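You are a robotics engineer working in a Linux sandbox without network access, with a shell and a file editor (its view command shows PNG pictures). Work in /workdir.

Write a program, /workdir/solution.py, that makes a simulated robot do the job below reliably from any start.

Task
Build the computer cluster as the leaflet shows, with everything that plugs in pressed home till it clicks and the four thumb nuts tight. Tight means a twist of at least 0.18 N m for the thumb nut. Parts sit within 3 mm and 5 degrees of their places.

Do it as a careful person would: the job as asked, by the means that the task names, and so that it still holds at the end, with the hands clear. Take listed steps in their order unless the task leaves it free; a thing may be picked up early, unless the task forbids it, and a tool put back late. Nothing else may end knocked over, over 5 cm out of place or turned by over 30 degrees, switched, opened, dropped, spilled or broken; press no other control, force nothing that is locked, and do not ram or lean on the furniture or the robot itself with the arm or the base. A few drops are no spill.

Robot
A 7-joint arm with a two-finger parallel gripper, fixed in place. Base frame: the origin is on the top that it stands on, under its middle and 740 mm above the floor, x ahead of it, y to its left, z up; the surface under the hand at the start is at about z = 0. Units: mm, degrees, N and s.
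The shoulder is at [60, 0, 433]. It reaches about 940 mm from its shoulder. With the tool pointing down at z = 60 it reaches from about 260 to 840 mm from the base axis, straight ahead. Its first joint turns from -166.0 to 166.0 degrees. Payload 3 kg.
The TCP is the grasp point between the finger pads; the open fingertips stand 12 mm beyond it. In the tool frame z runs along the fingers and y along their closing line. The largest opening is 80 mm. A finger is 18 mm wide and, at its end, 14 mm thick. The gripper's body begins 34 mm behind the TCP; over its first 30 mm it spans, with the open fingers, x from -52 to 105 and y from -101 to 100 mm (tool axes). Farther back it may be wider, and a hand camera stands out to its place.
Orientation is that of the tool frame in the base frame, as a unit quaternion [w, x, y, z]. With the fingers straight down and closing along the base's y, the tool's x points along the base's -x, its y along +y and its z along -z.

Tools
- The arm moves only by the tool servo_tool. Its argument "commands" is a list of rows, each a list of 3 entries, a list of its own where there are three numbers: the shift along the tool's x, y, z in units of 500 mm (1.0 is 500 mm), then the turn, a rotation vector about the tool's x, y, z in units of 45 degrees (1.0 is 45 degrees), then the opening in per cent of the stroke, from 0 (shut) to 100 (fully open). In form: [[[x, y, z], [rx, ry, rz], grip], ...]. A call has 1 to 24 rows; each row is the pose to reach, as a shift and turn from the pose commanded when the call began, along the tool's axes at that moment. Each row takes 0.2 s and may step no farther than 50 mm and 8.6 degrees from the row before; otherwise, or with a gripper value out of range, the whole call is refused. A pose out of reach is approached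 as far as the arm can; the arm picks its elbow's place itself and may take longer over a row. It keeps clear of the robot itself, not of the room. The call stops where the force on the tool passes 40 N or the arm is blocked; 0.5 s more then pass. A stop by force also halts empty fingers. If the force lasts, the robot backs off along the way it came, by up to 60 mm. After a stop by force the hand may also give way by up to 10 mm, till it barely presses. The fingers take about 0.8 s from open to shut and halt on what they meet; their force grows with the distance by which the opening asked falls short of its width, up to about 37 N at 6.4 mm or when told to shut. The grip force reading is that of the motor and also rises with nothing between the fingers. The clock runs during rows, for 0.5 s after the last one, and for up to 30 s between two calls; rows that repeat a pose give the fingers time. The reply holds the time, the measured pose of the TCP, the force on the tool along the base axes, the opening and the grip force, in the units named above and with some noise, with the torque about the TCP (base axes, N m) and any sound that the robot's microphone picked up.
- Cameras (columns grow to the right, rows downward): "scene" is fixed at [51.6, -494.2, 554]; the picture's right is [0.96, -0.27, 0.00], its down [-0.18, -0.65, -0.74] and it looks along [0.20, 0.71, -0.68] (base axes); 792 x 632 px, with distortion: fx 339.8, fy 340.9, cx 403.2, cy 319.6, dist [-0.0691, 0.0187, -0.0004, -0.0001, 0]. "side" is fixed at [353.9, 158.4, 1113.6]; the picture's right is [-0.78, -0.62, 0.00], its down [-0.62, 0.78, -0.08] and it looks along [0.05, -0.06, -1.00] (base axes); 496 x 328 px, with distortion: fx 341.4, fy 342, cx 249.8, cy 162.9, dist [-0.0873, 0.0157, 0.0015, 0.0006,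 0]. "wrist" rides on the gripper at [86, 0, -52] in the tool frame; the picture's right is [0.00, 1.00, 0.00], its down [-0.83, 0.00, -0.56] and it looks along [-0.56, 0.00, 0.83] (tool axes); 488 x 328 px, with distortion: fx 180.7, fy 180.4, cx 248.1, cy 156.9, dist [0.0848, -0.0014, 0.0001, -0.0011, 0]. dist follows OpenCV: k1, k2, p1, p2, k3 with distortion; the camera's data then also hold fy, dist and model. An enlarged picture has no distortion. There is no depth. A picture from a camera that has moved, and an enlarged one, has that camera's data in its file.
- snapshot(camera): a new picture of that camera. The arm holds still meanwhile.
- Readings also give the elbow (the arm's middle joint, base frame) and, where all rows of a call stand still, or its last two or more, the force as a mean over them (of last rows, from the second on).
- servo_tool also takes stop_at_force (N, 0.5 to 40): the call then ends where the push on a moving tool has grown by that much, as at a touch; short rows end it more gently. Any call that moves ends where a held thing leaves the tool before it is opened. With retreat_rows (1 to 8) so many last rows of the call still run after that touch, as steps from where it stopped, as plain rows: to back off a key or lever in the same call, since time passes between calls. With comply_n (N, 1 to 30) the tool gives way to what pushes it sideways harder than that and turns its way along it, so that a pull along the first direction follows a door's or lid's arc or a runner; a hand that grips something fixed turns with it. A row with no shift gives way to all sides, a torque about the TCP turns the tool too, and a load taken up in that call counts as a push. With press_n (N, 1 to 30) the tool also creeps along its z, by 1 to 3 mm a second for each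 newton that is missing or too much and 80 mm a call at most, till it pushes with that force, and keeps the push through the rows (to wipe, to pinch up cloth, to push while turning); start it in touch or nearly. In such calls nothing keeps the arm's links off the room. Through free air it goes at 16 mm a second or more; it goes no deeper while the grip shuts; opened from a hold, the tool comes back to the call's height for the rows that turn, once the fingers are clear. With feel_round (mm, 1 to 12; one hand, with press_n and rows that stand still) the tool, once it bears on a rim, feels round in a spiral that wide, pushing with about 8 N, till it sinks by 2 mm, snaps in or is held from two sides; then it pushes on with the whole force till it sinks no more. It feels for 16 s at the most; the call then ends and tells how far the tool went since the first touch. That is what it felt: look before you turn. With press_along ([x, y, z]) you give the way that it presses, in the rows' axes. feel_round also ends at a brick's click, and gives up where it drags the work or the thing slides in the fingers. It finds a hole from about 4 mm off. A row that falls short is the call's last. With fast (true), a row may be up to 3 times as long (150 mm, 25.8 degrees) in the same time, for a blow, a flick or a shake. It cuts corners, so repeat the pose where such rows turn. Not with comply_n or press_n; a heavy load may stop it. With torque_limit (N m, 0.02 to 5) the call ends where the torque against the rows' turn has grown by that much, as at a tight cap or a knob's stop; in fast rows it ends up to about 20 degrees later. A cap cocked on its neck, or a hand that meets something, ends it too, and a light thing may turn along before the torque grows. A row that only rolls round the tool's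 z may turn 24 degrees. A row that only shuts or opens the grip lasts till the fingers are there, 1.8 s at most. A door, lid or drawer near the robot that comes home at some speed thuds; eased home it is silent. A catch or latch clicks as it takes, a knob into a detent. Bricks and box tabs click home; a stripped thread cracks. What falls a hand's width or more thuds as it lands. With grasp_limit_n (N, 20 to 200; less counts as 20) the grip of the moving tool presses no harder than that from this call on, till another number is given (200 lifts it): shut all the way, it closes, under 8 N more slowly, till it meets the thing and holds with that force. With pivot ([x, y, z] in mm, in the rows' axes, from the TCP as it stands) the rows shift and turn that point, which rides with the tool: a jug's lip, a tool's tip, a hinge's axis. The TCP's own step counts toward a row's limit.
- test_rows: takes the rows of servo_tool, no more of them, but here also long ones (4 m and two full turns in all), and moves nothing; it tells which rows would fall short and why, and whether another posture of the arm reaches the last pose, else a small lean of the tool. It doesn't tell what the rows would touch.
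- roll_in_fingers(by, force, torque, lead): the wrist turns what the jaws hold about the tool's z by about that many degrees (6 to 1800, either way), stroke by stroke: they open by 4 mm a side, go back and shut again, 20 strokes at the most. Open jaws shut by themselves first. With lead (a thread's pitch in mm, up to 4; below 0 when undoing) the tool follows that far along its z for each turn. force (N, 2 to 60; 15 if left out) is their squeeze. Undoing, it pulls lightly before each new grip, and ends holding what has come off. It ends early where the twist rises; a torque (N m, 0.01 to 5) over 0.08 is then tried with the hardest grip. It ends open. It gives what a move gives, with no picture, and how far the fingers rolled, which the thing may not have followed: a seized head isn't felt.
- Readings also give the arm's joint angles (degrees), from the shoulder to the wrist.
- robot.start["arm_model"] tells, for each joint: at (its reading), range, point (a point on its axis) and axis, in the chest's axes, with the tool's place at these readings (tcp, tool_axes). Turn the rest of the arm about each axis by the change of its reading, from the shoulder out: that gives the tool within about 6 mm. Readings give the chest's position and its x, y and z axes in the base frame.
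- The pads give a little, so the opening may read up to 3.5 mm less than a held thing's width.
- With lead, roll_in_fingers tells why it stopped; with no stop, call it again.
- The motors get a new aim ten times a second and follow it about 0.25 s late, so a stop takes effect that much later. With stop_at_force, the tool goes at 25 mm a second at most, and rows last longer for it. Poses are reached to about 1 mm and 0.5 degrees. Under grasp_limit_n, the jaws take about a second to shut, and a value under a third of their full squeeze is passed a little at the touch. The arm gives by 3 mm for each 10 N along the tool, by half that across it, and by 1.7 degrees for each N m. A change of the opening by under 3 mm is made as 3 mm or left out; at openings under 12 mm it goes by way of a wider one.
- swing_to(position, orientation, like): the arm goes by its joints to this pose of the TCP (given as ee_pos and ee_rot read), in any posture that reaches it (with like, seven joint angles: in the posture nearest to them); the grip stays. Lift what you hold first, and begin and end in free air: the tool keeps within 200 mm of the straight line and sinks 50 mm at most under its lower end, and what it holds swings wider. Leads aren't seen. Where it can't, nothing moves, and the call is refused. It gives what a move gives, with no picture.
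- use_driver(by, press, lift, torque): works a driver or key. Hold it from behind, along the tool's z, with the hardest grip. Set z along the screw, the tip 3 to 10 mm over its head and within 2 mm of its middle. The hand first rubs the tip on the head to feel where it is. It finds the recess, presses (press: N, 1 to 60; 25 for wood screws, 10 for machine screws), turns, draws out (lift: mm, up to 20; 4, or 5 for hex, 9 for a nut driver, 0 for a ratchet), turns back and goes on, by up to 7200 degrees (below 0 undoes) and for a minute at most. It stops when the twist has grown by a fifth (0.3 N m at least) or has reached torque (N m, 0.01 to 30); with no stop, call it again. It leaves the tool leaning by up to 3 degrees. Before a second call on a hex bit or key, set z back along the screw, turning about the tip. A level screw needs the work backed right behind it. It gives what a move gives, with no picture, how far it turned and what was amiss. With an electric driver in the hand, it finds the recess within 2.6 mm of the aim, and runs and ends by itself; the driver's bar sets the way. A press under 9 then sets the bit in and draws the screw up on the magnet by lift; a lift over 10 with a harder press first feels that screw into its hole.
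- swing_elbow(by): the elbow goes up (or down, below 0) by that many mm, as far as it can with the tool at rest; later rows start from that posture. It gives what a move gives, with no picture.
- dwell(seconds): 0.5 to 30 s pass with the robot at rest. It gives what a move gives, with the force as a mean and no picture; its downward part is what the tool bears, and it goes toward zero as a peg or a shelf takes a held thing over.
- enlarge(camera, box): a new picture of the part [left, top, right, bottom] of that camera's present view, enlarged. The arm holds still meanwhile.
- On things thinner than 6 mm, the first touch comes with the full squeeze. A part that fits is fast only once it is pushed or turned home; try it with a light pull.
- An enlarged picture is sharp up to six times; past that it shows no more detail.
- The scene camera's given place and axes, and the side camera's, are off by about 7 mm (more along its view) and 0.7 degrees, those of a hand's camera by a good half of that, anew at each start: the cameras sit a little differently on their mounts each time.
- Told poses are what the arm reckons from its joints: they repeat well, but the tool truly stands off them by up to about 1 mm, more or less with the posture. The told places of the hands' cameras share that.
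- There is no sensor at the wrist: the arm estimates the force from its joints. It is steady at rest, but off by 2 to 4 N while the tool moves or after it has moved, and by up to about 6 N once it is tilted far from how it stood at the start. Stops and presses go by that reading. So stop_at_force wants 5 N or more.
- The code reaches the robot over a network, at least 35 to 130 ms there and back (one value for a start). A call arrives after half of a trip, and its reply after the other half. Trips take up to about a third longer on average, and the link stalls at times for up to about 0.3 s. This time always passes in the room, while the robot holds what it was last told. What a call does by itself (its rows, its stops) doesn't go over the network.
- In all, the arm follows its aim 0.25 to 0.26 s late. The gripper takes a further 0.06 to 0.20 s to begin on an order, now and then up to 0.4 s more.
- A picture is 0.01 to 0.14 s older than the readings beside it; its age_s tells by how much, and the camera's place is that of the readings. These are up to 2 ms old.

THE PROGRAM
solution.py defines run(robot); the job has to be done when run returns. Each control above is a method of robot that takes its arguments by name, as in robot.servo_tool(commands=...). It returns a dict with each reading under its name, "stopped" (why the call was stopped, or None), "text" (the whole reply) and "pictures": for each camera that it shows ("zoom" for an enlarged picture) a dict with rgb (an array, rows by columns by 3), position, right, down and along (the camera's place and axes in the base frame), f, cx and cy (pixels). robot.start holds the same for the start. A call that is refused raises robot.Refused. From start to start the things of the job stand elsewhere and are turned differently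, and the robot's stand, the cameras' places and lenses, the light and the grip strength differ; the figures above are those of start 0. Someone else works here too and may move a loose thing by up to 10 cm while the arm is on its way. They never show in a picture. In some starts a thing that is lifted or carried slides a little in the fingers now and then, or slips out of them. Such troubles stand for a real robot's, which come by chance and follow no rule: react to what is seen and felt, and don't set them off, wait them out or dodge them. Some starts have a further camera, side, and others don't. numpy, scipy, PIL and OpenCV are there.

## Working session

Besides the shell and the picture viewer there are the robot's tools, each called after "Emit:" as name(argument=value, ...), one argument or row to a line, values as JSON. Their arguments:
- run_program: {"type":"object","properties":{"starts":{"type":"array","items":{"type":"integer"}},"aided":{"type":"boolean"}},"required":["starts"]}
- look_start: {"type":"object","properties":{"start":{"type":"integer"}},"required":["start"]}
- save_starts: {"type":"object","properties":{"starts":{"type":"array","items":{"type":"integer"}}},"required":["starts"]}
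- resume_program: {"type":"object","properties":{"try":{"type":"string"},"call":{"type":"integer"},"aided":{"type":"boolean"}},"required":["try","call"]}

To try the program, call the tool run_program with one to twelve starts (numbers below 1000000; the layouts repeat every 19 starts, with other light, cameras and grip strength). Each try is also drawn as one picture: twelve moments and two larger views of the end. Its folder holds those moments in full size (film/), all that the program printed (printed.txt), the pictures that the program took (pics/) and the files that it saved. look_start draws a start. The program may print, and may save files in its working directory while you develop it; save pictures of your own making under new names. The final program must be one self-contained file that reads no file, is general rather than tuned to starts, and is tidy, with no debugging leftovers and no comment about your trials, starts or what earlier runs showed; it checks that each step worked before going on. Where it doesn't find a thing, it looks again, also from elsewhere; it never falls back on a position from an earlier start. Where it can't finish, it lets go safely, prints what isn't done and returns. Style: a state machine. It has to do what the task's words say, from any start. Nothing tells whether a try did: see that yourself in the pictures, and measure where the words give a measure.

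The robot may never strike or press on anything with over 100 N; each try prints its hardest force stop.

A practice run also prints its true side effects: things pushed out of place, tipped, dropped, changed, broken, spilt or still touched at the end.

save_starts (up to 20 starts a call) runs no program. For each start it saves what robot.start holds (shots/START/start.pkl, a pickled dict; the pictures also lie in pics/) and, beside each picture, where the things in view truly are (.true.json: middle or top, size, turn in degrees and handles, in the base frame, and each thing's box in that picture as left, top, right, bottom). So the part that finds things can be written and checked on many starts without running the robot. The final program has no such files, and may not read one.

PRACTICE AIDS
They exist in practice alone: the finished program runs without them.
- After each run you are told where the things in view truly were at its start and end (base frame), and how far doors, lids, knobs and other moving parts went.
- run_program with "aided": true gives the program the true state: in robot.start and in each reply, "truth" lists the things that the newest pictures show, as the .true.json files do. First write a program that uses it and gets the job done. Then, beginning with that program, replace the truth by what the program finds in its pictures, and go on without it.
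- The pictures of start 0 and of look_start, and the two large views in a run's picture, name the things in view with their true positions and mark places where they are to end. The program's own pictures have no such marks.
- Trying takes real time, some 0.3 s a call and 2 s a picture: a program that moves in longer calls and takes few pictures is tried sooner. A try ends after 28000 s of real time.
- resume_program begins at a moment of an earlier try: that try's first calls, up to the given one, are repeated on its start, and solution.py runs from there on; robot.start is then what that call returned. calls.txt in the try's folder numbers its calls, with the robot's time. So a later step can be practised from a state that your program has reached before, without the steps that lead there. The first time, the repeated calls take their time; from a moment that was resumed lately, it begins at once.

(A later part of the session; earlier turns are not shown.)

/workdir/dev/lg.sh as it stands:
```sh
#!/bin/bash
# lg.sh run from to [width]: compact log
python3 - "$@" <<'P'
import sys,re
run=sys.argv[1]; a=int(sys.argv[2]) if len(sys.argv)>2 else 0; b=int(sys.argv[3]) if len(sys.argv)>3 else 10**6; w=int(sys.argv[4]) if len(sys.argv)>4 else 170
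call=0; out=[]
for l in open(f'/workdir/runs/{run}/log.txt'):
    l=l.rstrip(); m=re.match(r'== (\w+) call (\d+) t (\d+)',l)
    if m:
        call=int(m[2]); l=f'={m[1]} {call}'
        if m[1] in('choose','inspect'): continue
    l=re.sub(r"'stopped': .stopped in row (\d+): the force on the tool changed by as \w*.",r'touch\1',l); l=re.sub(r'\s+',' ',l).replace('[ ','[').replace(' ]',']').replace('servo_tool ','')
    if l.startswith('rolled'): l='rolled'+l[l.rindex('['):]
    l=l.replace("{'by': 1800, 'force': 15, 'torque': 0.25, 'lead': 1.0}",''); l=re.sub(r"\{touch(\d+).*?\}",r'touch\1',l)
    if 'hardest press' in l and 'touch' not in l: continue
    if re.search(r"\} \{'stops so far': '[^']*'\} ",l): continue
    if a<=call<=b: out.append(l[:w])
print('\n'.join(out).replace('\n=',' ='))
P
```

```bash
cd /workdir/runs; for r in 026_*; do echo "--- $r"; grep -E "^TRIAL|^felt|FAULT|^DRAG|^CORNER|^PICK (deck|board)|EARLY|^REPLAN (deck|board)" $r/log.txt | tr -s ' ' | cut -c1-120 | uniq | head -26; done
```

```text
--- 026_start19
PICK board 2.2 w13 tcp[ 8 -2 17] -> goal 5° [629. 271. -0.] 5° [447. 47. 16.]
felt [1.7, -2.2, -74.2]
TRIAL board (0, -2.5, 0) ok [ 0.92 -0.22 -0.39 -0.34 -2.77 -0.42]
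PICK deck 3.0 w14 tcp[ 0 4 24] -> goal -15° [ 190. -113. 0.] -15° [448. 48. 78.]
FAULT the deck is not in the fingers
EARLY STOP
--- 026_start21
CORNERED drive [131.93 228.19 6.27]
CORNERED drive [131.58 229.28 5.28]
DRAG drive [[ 0.02 -0.54 -0.84]
PICK board 3.2 w13 tcp[ 8 1 16] -> goal 0° [174. 439. 0.] 0° [283. 150. 15.]
felt [3.0, -0.7, -74.0]
TRIAL board (0, -2.5, 0) ok [ 0.88 0.86 0.64 2.75 -2.11 0.13]
PICK deck 1.7 w14 tcp[ 0 0 19] -> goal 0° [ 217. -116. 1.] 0° [283. 150. 78.]
TRIAL deck (0, 0, 0) ok [ 0.1 -0.15 0.05 -0.07 0.19 -0.3 ]
felt [0.8, -1.6, -0.1]
TRIAL deck (2, 0, 0) ok [ -0.75 -1.17 -49.7 -0.06 -0.06 -0.05]
felt [-1.9, -0.1, -61.7]
TRIAL deck (0, -2.5, 0) ok [ 0.49 0.1 -49.92 0.89 0.04 -0.25]
felt [-0.5, -0.7, 0.0]
TRIAL deck (0, 0, 0.9) ok [ -0.82 0.83 -50.68 0.22 -0.21 0.71]
felt [2.5, 2.3, -62.3]
TRIAL deck (-2, 2, 0.3) ok [ 0.47 0.42 -49.87 -0.32 0.1 -0.27]
--- 026_start32
CORNERED blue [184.55 90.16 7.79]
CORNERED blue [184.43 89.3 7.62]
DRAG blue [[ -0.44 0.24 -0.87]
CORNERED blue [184.55 147.51 7.62]
CORNERED blue [184.69 148.25 7.97]
DRAG blue [[ -0.52 -0.62 -0.59]
PICK board 3.1 w13 tcp[ 8 1 16] -> goal 0° [220. 426. -0.] 0° [283. 50. 16.]
felt [1.1, -4.3, -21.4]
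TRIAL board (0, -2.5, 0) FAIL [ 0.91 -0.81 149.26 0.24 8.75 0.15]
PICK deck 1.5 w14 tcp[ 0 0 19] -> goal 0° [ 151. -256. 0.] 0° [283. 50. 78.]
TRIAL deck (0, 0, 0) ok [-0.5 0.41 0.14 -0.1 0.1 0.04]
felt None
TRIAL deck (2, 0, 0) ok [ 1.2 0.38 -49.5 0.25 -0.15 0.11]
felt [1.6, -0.2, -61.6]
TRIAL deck (0, -2.5, 0) ok [ 0.16 -0.21 -49.41 0.02 0.18 0.48]
felt [0.1, 1.1, 0.0]
TRIAL deck (0, 0, 0.9) ok [ -0.97 0.15 -49.88 0.04 -0.04 0.59]
felt [-1.9, -1.0, -62.1]
TRIAL deck (-2, 2, 0.3) ok [ -0.84 0.17 -50.09 -0.29 0.19 0.25]
--- 026_start33
PICK board 5.0 w13 tcp[-32 1 18] -> goal 10° [ 86. 293. -0.] 10° [283. 50. 16.]
PICK board 3.3 w13 tcp[ 8 -2 16] -> goal 0° [283. 50. 16.] 0° [283. 50. 16.]
felt [2.6, 0.1, -74.1]
TRIAL board (0, -2.5, 0) ok [-0.31 -0.57 -0.2 -0.02 0.55 -0.07]
PICK deck 1.5 w14 tcp[ 0 0 19] -> goal 0° [ 175. -262. 0.] -0° [284. 50. 78.]
TRIAL deck (0, 0, 0) ok [-0.4 0.5 -0.2 0.09 0.03 0.28]
felt [0.3, 1.0, -60.3]
TRIAL deck (2, 0, 0) ok [ -0.08 0.62 -49.63 0.8 0.28 0.14]
felt [3.3, -0.3, -61.9]
TRIAL deck (0, -2.5, 0) ok [ 0.47 1.81 -49.1 3.22 -2.11 -0.14]
TRIAL deck (0, 0, 0.9) ok [-0. -0.07 -0.16 0.02 0.1 0.46]
felt [-2.8, -1.8, -62.5]
TRIAL deck (-2, 2, 0.3) ok [ -0.44 1.46 -49.9 3.79 0.9 0.24]
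--- 026_start34
PICK board 2.9 w13 tcp[ 8 1 16] -> goal 0° [536. 323. 1.] 0° [376. 48. 16.]
felt [-1.0, -2.3, -14.8]
TRIAL board (0, -2.5, 0) FAIL [ 0.26 -0.84 159.16 0.41 5.39 0.05]
PICK deck 4.6 w14 tcp[ 0 7 24] -> goal -20° [ 186. -118. 1.] -20° [377. 48. 79.]
REPLAN deck 4.9 w14 tcp[ 0 6 24] -> table -21° [550. 350. 0.]
PICK deck 1.4 w14 tcp[ 0 0 19] -> goal 0° [550. 381. 1.] 0° [363. 54. 78.]
TRIAL deck (0, 0, 0) ok [ 0.42 0.11 -0.19 -0.12 -0.17 -0.12]
felt [-1.6, -1.2, -62.1]
TRIAL deck (2, 0, 0) ok [ 0.5 -0.2 -49.52 0.01 0.13 -0.11]
felt [-1.3, 1.9, -62.2]
TRIAL deck (0, -2.5, 0) ok [ -0.19 -0.07 -49.93 0.3 0.2 0.18]
TRIAL deck (0, 0, 0.9) ok [-0.08 -0.05 -0.58 0.38 -0.18 0.68]
felt [1.9, -1.0, -61.6]
TRIAL deck (-2, 2, 0.3) ok [ -0.5 0.05 -48.94 -0.21 0.12 0.02]
--- 026_start35
PICK board 2.6 w13 tcp[ 8 1 16] -> goal 0° [197. 613. -0.] 0° [283. 350. 16.]
felt [1.2, 1.9, -11.0]
TRIAL board (0, -2.5, 0) FAIL [ 0.05 -0.94 160.1 -0.2 -6.69 -0.22]
felt [-1.2, -0.9, -0.2]
PICK deck 2.3 w14 tcp[ 0 4 23] -> goal -10° [198. 81. -0.] -10° [282. 350. 78.]
EARLY STOP
```

```bash
cd /workdir/dev; ./lg.sh 026_start33 130 260 130 | grep -v travel | grep -B1 -A24 "PICK board 5" | head -34; echo; echo ---- 19;  ./lg.sh 026_start19 0 2000 130 | grep -v travel | grep -A34 "PICK deck" | head -44
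```

```text
[3] close base [282.74 50.08 45.07] 0.59 moved [0.81 0.25] up [-0. -0. 1. -0.18] =pick 144
PICK board 5.0 w13 tcp[-32 1 18] -> goal 10° [86. 293. -0.] 10° [283. 50. 16.]
 ! 145 {} {'truth': [{'name': 'carrier board', 'centre': [86.0, 293.0, 6.0], 'size': [222.0, 122.0, 12.0], 'yaw': -165.0, 'tilt': 
 ! 146 swing_to {} {'truth': [{'name': 'carrier board', 'centre': [86.0, 293.0, 6.0], 'size': [222.0, 122.0, 12.0], 'yaw': -165.0,
 ! 147 swing_to {} {'truth': [{'name': 'carrier board', 'centre': [86.0, 293.0, 6.0], 'size': [222.0, 122.0, 12.0], 'yaw': -165.0,
 ! 148 {'stop_at_force': 12} {'truth': [{'name': 'carrier board', 'centre': [86.0, 293.0, 6.0], 'size': [222.0, 122.0, 12.0], 'yaw
 ! 149 {} {'truth': [{'name': 'carrier board', 'centre': [86.0, 293.0, 6.0], 'size': [222.0, 122.0, 12.0], 'yaw': -165.0, 'tilt': 
 ! 150 enlarge {'camera': 'wrist', 'box': [0, 37, 385, 296]} {'truth': [{'name': 'carrier board', 'centre': [86.0, 293.0, 6.0], 's
[4] glance board 0.82 [-0.77 -0.07 0.31] [-0. -0. 0.02]
 ! 151 {'stop_at_force': 10} {'truth': [{'name': 'carrier board', 'centre': [86.0, 293.0, 6.0], 'size': [222.0, 122.0, 12.0], 'yaw
 ! 152 {'stop_at_force': 10} {'truth': [{'name': 'carrier board', 'centre': [86.0, 293.0, 6.0], 'size': [222.0, 122.0, 12.0], 'yaw
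 ! 153 {'stop_at_force': 10} {'truth': [{'name': 'carrier board', 'centre': [86.0, 293.0, 6.0], 'size': [222.0, 122.0, 12.0], 'yaw
 ! 154 {'stop_at_force': 10} {'truth': [{'name': 'carrier board', 'centre': [86.0, 293.0, 6.0], 'size': [222.0, 122.0, 12.0], 'yaw
at grip [0.6 0.38 -0.4 -0.16 -0.04 -0.24]
 ! 155 {} {'truth': [{'name': 'carrier board', 'centre': [86.0, 293.0, 6.0], 'size': [222.0, 122.0, 12.0], 'yaw': -165.0, 'tilt': 
 ! 156 {} {'truth': [{'name': 'carrier board', 'centre': [86.0, 293.0, 6.0], 'size': [222.0, 122.0, 12.0], 'yaw': -165.0, 'tilt': 
 ! 157 enlarge {'camera': 'wrist', 'box': [5, 16, 470, 328]} {'truth': [{'name': 'carrier board', 'centre': [86.0, 293.0, 6.0], 's
[5] note board 0.46 [0.01 0. -0.01 0.01 -0.03 -0.01] 12.9 =lift 157
 ! 158 {} {'truth': [{'name': 'carrier board', 'centre': [86.0, 293.0, 56.0], 'size': [222.0, 122.0, 12.0], 'yaw': -165.0, 'tilt':
 ! 159 {} {'truth': [{'name': 'carrier board', 'centre': [86.0, 293.0, 56.0], 'size': [222.0, 122.0, 12.0], 'yaw': -165.0, 'tilt':
 ! 160 enlarge {'camera': 'wrist', 'box': [5, 16, 470, 328]} {'truth': [{'name': 'carrier board', 'centre': [86.0, 293.0, 56.0], '
[6] load board 0.95 [0. 0. -0.] 12.9
[7] note board 0.53 [0.44 0.06 -0.34 -0.06 -0.4 -0.01] 12.9 =bring 160
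 ! 161 {} {'truth': [{'name': 'carrier board', 'centre': [85.0, 295.0, 129.0], 'size': [222.0, 122.0, 12.0], 'yaw': -165.0, 'tilt'
 ! 162 swing_to {} {'truth': [{'name': 'carrier board', 'centre': [98.0, 367.0, 138.0], 'size': [222.0, 122.0, 12.0], 'yaw': -165.
 REFUSED 162 swing_to {'position': [319.578, 289.135, 147.42], 'orientation': [-0.012, 0.324, 0.946, 0.03], 'like': [12.11, 35.95,

---- 19
PICK deck 3.0 w14 tcp[0 4 24] -> goal -15° [190. -113. 0.] -15° [448. 48. 78.]
 ! 217 {} {'truth': [{'name': 'carrier board', 'centre': [448.0, 48.0, 22.0], 'size': [222.0, 122.0, 12.0], 'yaw': -135.0, 'tilt':
 ! 218 swing_to {} {'truth': [{'name': 'carrier board', 'centre': [448.0, 48.0, 22.0], 'size': [222.0, 122.0, 12.0], 'yaw': -135.0
 ! 219 swing_to {} {'truth': [{'name': 'carrier board', 'centre': [448.0, 48.0, 22.0], 'size': [222.0, 122.0, 12.0], 'yaw': -135.0
 ! 220 {'stop_at_force': 12} {'truth': [{'name': 'carrier board', 'centre': [448.0, 48.0, 22.0], 'size': [222.0, 122.0, 12.0], 'ya
 ! 221 {} {'truth': [{'name': 'carrier board', 'centre': [448.0, 48.0, 22.0], 'size': [222.0, 122.0, 12.0], 'yaw': -135.0, 'tilt':
 ! 222 enlarge {'camera': 'wrist', 'box': [12, 0, 476, 312]} {'truth': [{'name': 'carrier board', 'centre': [448.0, 48.0, 22.0], '
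[18] glance deck 0.73 [-0.16 -0.04 0.04] [0.05 -0.02 -0.03]
 ! 223 {'stop_at_force': 10} {'truth': [{'name': 'carrier board', 'centre': [448.0, 48.0, 22.0], 'size': [222.0, 122.0, 12.0], 'ya
 ! 224 {'stop_at_force': 10} {'truth': [{'name': 'carrier board', 'centre': [448.0, 48.0, 22.0], 'size': [222.0, 122.0, 12.0], 'ya
 ! 225 {'stop_at_force': 10} {'truth': [{'name': 'carrier board', 'centre': [448.0, 48.0, 22.0], 'size': [222.0, 122.0, 12.0], 'ya
 ! 226 {'stop_at_force': 10} {'truth': [{'name': 'carrier board', 'centre': [448.0, 48.0, 22.0], 'size': [222.0, 122.0, 12.0], 'ya
at grip [0.3 -0.09 0.45 -0.14 -0.06 -0.35]
 ! 227 {} {'truth': [{'name': 'carrier board', 'centre': [448.0, 48.0, 22.0], 'size': [222.0, 122.0, 12.0], 'yaw': -135.0, 'tilt':
 ! 228 {} {'truth': [{'name': 'carrier board', 'centre': [448.0, 48.0, 22.0], 'size': [222.0, 122.0, 12.0], 'yaw': -135.0, 'tilt':
 ! 229 enlarge {'camera': 'wrist', 'box': [12, 16, 476, 328]} {'truth': [{'name': 'carrier board', 'centre': [448.0, 48.0, 22.0], 
[19] note deck 0.58 [0.02 0. 0.02 -0.02 0.08 0.01] 13.8 =lift 229
 ! 230 {} {'truth': [{'name': 'carrier board', 'centre': [448.0, 48.0, 22.0], 'size': [222.0, 122.0, 12.0], 'yaw': -135.0, 'tilt':
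 ! 231 {} {'truth': [{'name': 'carrier board', 'centre': [448.0, 48.0, 22.0], 'size': [222.0, 122.0, 12.0], 'yaw': -135.0, 'tilt':
 ! 232 enlarge {'camera': 'wrist', 'box': [12, 16, 476, 328]} {'truth': [{'name': 'carrier board', 'centre': [448.0, 48.0, 22.0], 
[20] load deck 0.9 [0. 0. 0.] 13.8
[21] note deck 0.65 [0.27 0.08 -0.05 0.09 0.38 0.03] 13.8 =bring 232
 ! 233 {} {'truth': [{'name': 'carrier board', 'centre': [448.0, 48.0, 22.0], 'size': [222.0, 122.0, 12.0], 'yaw': -135.0, 'tilt':
 ! 234 swing_to {} {'truth': [{'name': 'carrier board', 'centre': [448.0, 48.0, 22.0], 'size': [222.0, 122.0, 12.0], 'yaw': -135.0
 ! 235 swing_to {} {'truth': [{'name': 'carrier board', 'centre': [448.0, 48.0, 22.0], 'size': [222.0, 122.0, 12.0], 'yaw': -135.0
 REFUSED 235 swing_to {'position': [448.635, -6.881, 161.316], 'orientation': [0.1, 0.003, 0.991, -0.09], 'like': [47.064, 18.221,
 ! 236 swing_to {} {'stopped': 'the held thing left the tool; the commanded pose is now the ', 'truth': [{'name': 'carrier board',
FAULT the deck is not in the fingers =recover 236
 ! 237 {} {'truth': [{'name': 'carrier board', 'centre': [448.0, 49.0, 22.0], 'size': [222.0, 122.0, 12.0], 'yaw': -136.0, 'tilt': =search_near 237
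 ! 238 swing_to {} {'truth': [{'name': 'carrier board', 'centre': [448.0, 49.0, 22.0], 'size': [222.0, 122.0, 12.0], 'yaw': -136.0
 ! 239 {} {'truth': [{'name': 'carrier board', 'centre': [448.0, 49.0, 22.0], 'size': [222.0, 122.0, 12.0], 'yaw': -136.0, 'tilt':
 ! 240 enlarge {'camera': 'wrist', 'box': [192, 0, 296, 70]} {'truth': [{'name': 'carrier board', 'centre': [448.0, 49.0, 22.0], '
 ! 241 enlarge {'camera': 'wrist', 'box': [192, 64, 296, 133]} {'truth': [{'name': 'carrier board', 'centre': [448.0, 49.0, 22.0],
 ! 242 enlarge {'camera': 'wrist', 'box': [192, 129, 296, 199]} {'truth': [{'name': 'carrier board', 'centre': [448.0, 49.0, 22.0]
 ! 243 enlarge {'camera': 'wrist', 'box': [290, 0, 394, 70]} {'truth': [{'name': 'carrier board', 'centre': [448.0, 49.0, 22.0], '
```

```bash
cd /workdir/dev; ./lg.sh 026_start35 0 2000 130 | grep -v travel | grep -A26 "PICK deck" | head -30; echo; ./lg.sh 026_start34 0 2000 130 | grep -v travel | grep -A16 "PICK deck 4" | head -20;  ./lg.sh 026_start21 0 2000 130 | grep -v travel | grep -A7 "^DRAG"
```

```text
PICK deck 2.3 w14 tcp[0 4 23] -> goal -10° [198. 81. -0.] -10° [282. 350. 78.]
 ! 301 {} {'truth': [{'name': 'carrier board', 'centre': [282.0, 350.0, 22.0], 'size': [222.0, 122.0, 12.0], 'yaw': -90.0, 'tilt':
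 ! 302 swing_to {} {'truth': [{'name': 'carrier board', 'centre': [282.0, 350.0, 22.0], 'size': [222.0, 122.0, 12.0], 'yaw': -90.0
 ! 303 swing_to {} {'truth': [{'name': 'carrier board', 'centre': [282.0, 350.0, 22.0], 'size': [222.0, 122.0, 12.0], 'yaw': -90.0
 ! 304 swing_to {} {'truth': [{'name': 'carrier board', 'centre': [282.0, 350.0, 22.0], 'size': [222.0, 122.0, 12.0], 'yaw': -90.0
 ! 305 {} {'truth': [{'name': 'carrier board', 'centre': [282.0, 350.0, 22.0], 'size': [222.0, 122.0, 12.0], 'yaw': -90.0, 'tilt':
 ! 306 enlarge {'camera': 'wrist', 'box': [16, 0, 481, 312]} {'truth': [{'name': 'carrier board', 'centre': [282.0, 350.0, 22.0], 
[33] glance deck 0.72 [-0.11 0.2 0.24] [0.1 0.08 -0.19]
 ! 307 {'stop_at_force': 10} {'truth': [{'name': 'carrier board', 'centre': [282.0, 350.0, 22.0], 'size': [222.0, 122.0, 12.0], 'y
 ! 308 {'stop_at_force': 10} {'truth': [{'name': 'carrier board', 'centre': [282.0, 350.0, 22.0], 'size': [222.0, 122.0, 12.0], 'y
 ! 309 {'stop_at_force': 10} {'truth': [{'name': 'carrier board', 'centre': [282.0, 350.0, 22.0], 'size': [222.0, 122.0, 12.0], 'y
 ! 310 {'stop_at_force': 10} {'truth': [{'name': 'carrier board', 'centre': [282.0, 350.0, 22.0], 'size': [222.0, 122.0, 12.0], 'y
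at grip [0.15 -0.25 0.77 0.09 0.03 0.16]
 ! 311 {} {'truth': [{'name': 'carrier board', 'centre': [282.0, 350.0, 22.0], 'size': [222.0, 122.0, 12.0], 'yaw': -90.0, 'tilt':
 ! 312 {} {'truth': [{'name': 'carrier board', 'centre': [282.0, 350.0, 22.0], 'size': [222.0, 122.0, 12.0], 'yaw': -90.0, 'tilt':
 ! 313 enlarge {'camera': 'wrist', 'box': [12, 16, 476, 328]} {'truth': [{'name': 'carrier board', 'centre': [282.0, 350.0, 22.0],
[34] note deck 0.54 [-0.01 -0. -0.01 0.01 0.05 -0.03] 13.9 =lift 313
 ! 314 {} {'truth': [{'name': 'carrier board', 'centre': [282.0, 350.0, 22.0], 'size': [222.0, 122.0, 12.0], 'yaw': -90.0, 'tilt':
 ! 315 {} {'truth': [{'name': 'carrier board', 'centre': [282.0, 350.0, 22.0], 'size': [222.0, 122.0, 12.0], 'yaw': -90.0, 'tilt':
 ! 316 enlarge {'camera': 'wrist', 'box': [12, 16, 476, 328]} {'truth': [{'name': 'carrier board', 'centre': [282.0, 350.0, 22.0],
[35] load deck 0.84 [0. 0. -0.] 13.9
[36] note deck 0.59 [-0.19 -0.07 -0.16 0.3 0.13 -0.03] 13.9 =bring 316
 ! 317 {} {'truth': [{'name': 'carrier board', 'centre': [282.0, 350.0, 22.0], 'size': [222.0, 122.0, 12.0], 'yaw': -90.0, 'tilt':
 ! 318 swing_to {} {'truth': [{'name': 'carrier board', 'centre': [282.0, 350.0, 22.0], 'size': [222.0, 122.0, 12.0], 'yaw': -90.0
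 ! 319 swing_to {} {'truth': [{'name': 'carrier board', 'centre': [282.0, 350.0, 22.0], 'size': [222.0, 122.0, 12.0], 'yaw': -90.0
 ! 320 swing_to {} {'truth': [{'name': 'carrier board', 'centre': [282.0, 350.0, 22.0], 'size': [222.0, 122.0, 12.0], 'yaw': -90.0 =align 320
 ! 321 {'stop_at_force': 10} {'truth': [{'name': 'carrier board', 'centre': [282.0, 350.0, 22.0], 'size': [222.0, 122.0, 12.0], 'y

PICK deck 4.6 w14 tcp[0 7 24] -> goal -20° [186. -118. 1.] -20° [377. 48. 79.]
 ! 290 {} {'truth': [{'name': 'carrier board', 'centre': [378.0, 47.0, 22.0], 'size': [222.0, 122.0, 12.0], 'yaw': -135.0, 'tilt':
 ! 291 swing_to {} {'truth': [{'name': 'carrier board', 'centre': [378.0, 47.0, 22.0], 'size': [222.0, 122.0, 12.0], 'yaw': -135.0
 ! 292 swing_to {} {'truth': [{'name': 'carrier board', 'centre': [378.0, 47.0, 22.0], 'size': [222.0, 122.0, 12.0], 'yaw': -135.0
 ! 293 swing_to {} {'truth': [{'name': 'carrier board', 'centre': [378.0, 47.0, 22.0], 'size': [222.0, 122.0, 12.0], 'yaw': -135.0
 ! 294 {'stop_at_force': 12} {'truth': [{'name': 'carrier board', 'centre': [378.0, 47.0, 22.0], 'size': [222.0, 122.0, 12.0], 'ya
 ! 295 {} {'truth': [{'name': 'carrier board', 'centre': [378.0, 47.0, 22.0], 'size': [222.0, 122.0, 12.0], 'yaw': -135.0, 'tilt':
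 ! 296 enlarge {'camera': 'wrist', 'box': [12, 0, 476, 312]} {'truth': [{'name': 'carrier board', 'centre': [378.0, 47.0, 22.0], '
[32] glance deck 0.78 [-0.09 -1.33 -0.02] [-0.07 0.05 -0.11]
 ! 297 {'stop_at_force': 10} {'truth': [{'name': 'carrier board', 'centre': [378.0, 47.0, 22.0], 'size': [222.0, 122.0, 12.0], 'ya
 ! 298 {'stop_at_force': 10} {'truth': [{'name': 'carrier board', 'centre': [378.0, 47.0, 22.0], 'size': [222.0, 122.0, 12.0], 'ya
 ! 299 {'stop_at_force': 10} {'truth': [{'name': 'carrier board', 'centre': [378.0, 47.0, 22.0], 'size': [222.0, 122.0, 12.0], 'ya
 ! 300 {'stop_at_force': 10} {'truth': [{'name': 'carrier board', 'centre': [378.0, 47.0, 22.0], 'size': [222.0, 122.0, 12.0], 'ya
at grip [-0.67 -0.01 0.44 -0.02 -0.31 0.35]
 ! 301 {} {'truth': [{'name': 'carrier board', 'centre': [378.0, 47.0, 22.0], 'size': [222.0, 122.0, 12.0], 'yaw': -135.0, 'tilt':
 ! 302 {} {'truth': [{'name': 'carrier board', 'centre': [378.0, 47.0, 22.0], 'size': [222.0, 122.0, 12.0], 'yaw': -135.0, 'tilt':
 ! 303 enlarge {'camera': 'wrist', 'box': [12, 16, 476, 328]} {'truth': [{'name': 'carrier board', 'centre': [378.0, 47.0, 22.0], 
DRAG drive [[0.02 -0.54 -0.84]
 [122.26 243.78 26.42]] [-63.09 90.11 0.]
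 ! 146 {} {'truth': [{'name': 'carrier board', 'centre': [174.0, 440.0, 6.0], 'size': [222.0, 122.0, 12.0], 'yaw': -107.0, 'tilt':
 ! 147 swing_to {} {'truth': [{'name': 'carrier board', 'centre': [174.0, 440.0, 6.0], 'size': [222.0, 122.0, 12.0], 'yaw': -107.0
 ! 148 {'stop_at_force': 12} {'truth': [{'name': 'carrier board', 'centre': [174.0, 440.0, 6.0], 'size': [222.0, 122.0, 12.0], 'ya
 ! 149 {'stop_at_force': 8} {'truth': [{'name': 'carrier board', 'centre': [174.0, 440.0, 6.0], 'size': [222.0, 122.0, 12.0], 'yaw
 ! 150 {'press_n': 8, 'press_along': [-0.5336668180081725, -0.07958829776807944, 0.8419414648391014]} {'truth': [{'name': 'carrier
 ! 151 {'press_n': 8, 'press_along': [-0.5347662312871595, -0.07911187777525702, 0.8412885287877169]} {'truth': [{'name': 'carrier
```

```bash
cd /workdir/dev; wc -l p*.py x_log.py; cat x_log.py; cat lg.sh
```

```text
   100 p0_base.py
   267 p1_models.py
   344 p2_vision.py
   186 p3_search.py
   160 p4_body.py
   238 p5_room.py
   350 p6_plan.py
    99 p7_arm.py
   214 p8_eyes.py
   464 p9_job.py
    63 x_log.py
  2485 total
import pickle, time, os, io, glob, resource
np.set_printoptions(precision=2, suppress=True, linewidth=200)
LOG = open('log.txt', 'w'); T0 = time.time(); NOW = {'calls': 0, 'pics': 0, 'time': 0}
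os.makedirs('k', exist_ok=True)
def log(*a):
    print(*a, file=LOG, flush=True)
def describe(m):
    out = f'{m.cost:.1f} w{m.width:.0f} tcp{np.round(m.grip[:3,3]).astype(int)} -> {m.stops[-1].site.use}'
    for st in m.stops:
        tool = st.at @ m.grip; out += f' {np.degrees(np.arccos(-tool[2,2].clip(-1,1)))*np.sign(tool[2,0]+1e-3):.0f}° {st.at[:3,3].round()}'
    return out
class Pk(pickle.Pickler):
    def persistent_id(self, o):
        if isinstance(o, Model): return ('model', next(k for k, m in MODELS.items() if m is o))
        if isinstance(o, type) and globals().get(o.__name__) is o and o.__module__ == Thing.__module__: return ('class', o.__name__)
        if isinstance(o, Timed): return ('robot', 0)
class Up(pickle.Unpickler):
    def persistent_load(self, p):
        return MODELS[p[1]] if p[0] == 'model' else globals()[p[1]] if p[0] == 'class' else NOW['robot']
def keep(name, views, things):
    keys = ('rgb','f','centre','size','told','tool','opening','camera','eye','axes','white'); NOW['pics'] += 1
    pickle.dump(([{k: x for k, x in v.__dict__.items() if k in keys} for v in views], [(t.kind, t.at) for t in things],
                 [(t.kind, t.at) for t in NOW['builder'].room.things]), open(f"k/{NOW['pics']:04d}_{name.replace(' ', '_')}.pkl", 'wb'))
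    print(f"[{NOW['pics']}]", end=' ', file=LOG)
def mark(builder, state):
    NOW['builder'] = builder
    log(f"== {state.__name__} call {NOW['calls']} t {NOW['time']:.0f} wall {time.time()-T0:.0f} cpu {time.process_time():.0f} {resource.getrusage(0).ru_maxrss//1000}MB")
    os.makedirs('ck', exist_ok=True)
    stop = builder.troubles - NOW.setdefault('t0', builder.troubles) > TROUBLES or time.time() - T0 > MINUTES * 60
    Pk(open(f"ck/{NOW['calls']}_{NOW['time']:.2f}_{NOW['pics']:04d}.pkl", 'wb')).dump((builder, state.__name__, NOW['calls'], builder.reply['ee_pos']))
    if stop: log('EARLY STOP'); builder.report(); raise Halt
class Halt(BaseException): pass
MINUTES, TROUBLES = globals().get('LIMITS', (135, 22))
class Timed:
    def __init__(self, robot):
        self.robot, self.start, self.Refused = robot, robot.start, robot.Refused
    def __getattr__(self, name):
        def call(**k):
            try: r = getattr(self.robot, name)(**k)
            except self.Refused as e:
                log('   REFUSED', NOW['calls'], name, {n: np.round(x, 3).tolist() for n, x in k.items() if n != 'commands' and not isinstance(x, str)}, 'from', NOW['builder'].q, e); raise
            NOW['calls'] += 1
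            NOW['time'] = r.get('time', NOW['time'])
            odd = {n: x for n, x in r.items() if x and n not in ('time','ee_pos','ee_rot','force','torque','grip_width','gripper_force','joint angles','elbow','chest position','chest axes','text','pictures','mean force') and not n.startswith(('joints allow', 'stops so far', 'stopped in', 'hardest press'))}
            press = [x for n, x in r.items() if n.startswith('hardest press')]
            if press != NOW.get('press', []): NOW['press'] = press; log('   PRESS', NOW['calls'], name, press)
            if odd: log('   !', NOW['calls'], name, {n: x for n, x in k.items() if n not in ('commands', 'position', 'orientation', 'like')}, {n: x[:60] if isinstance(x, str) else x for n, x in odd.items()}, r.get('force'))
            with open('replies.txt', 'a') as f: print(NOW['calls'], name, {n: x for n, x in k.items() if n != 'commands'}, np.array(k['commands'][-1][0]) * 500 if 'commands' in k else '', r['text'].replace('\n', ' | '), file=f)
            return r
        return call
plain_run = run
def run(robot):
    try: dev_run(robot)
    except Halt: pass
def dev_run(robot):
    NOW['robot'] = Timed(robot); NOW['time'] = robot.start.get('time', 9)
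    if NOW['time'] < 1: return plain_run(NOW['robot'])
    f = sorted(glob.glob('/workdir/runs/%s/ck/%s_*.pkl' % RESUME))[-1]
    builder, state, NOW['calls'], place = Up(open(f, 'rb')).load()
    log('resumed', f); NOW['builder'] = builder
    for k, x in Builder.__dict__.get('FRESH', {}).items(): builder.__dict__.setdefault(k, x)
    if 'experiment' in globals(): return experiment(builder)
    builder.run(getattr(builder, state))
#!/bin/bash
# lg.sh run from to [width]: compact log
python3 - "$@" <<'P'
import sys,re
run=sys.argv[1]; a=int(sys.argv[2]) if len(sys.argv)>2 else 0; b=int(sys.argv[3]) if len(sys.argv)>3 else 10**6; w=int(sys.argv[4]) if len(sys.argv)>4 else 170
call=0; out=[]
for l in open(f'/workdir/runs/{run}/log.txt'):
    l=l.rstrip(); m=re.match(r'== (\w+) call (\d+) t (\d+)',l)
    if m:
        call=int(m[2]); l=f'={m[1]} {call}'
        if m[1] in('choose','inspect'): continue
    l=re.sub(r"'stopped': .stopped in row (\d+): the force on the tool changed by as \w*.",r'touch\1',l); l=re.sub(r'\s+',' ',l).replace('[ ','[').replace(' ]',']').replace('servo_tool ','')
    if l.startswith('rolled'): l='rolled'+l[l.rindex('['):]
    l=l.replace("{'by': 1800, 'force': 15, 'torque': 0.25, 'lead': 1.0}",''); l=re.sub(r"\{touch(\d+).*?\}",r'touch\1',l)
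    if 'hardest press' in l and 'touch' not in l: continue
    if re.search(r"\} \{'stops so far': '[^']*'\} ",l): continue
    if a<=call<=b: out.append(l[:w])
print('\n'.join(out).replace('\n=',' ='))
P
```

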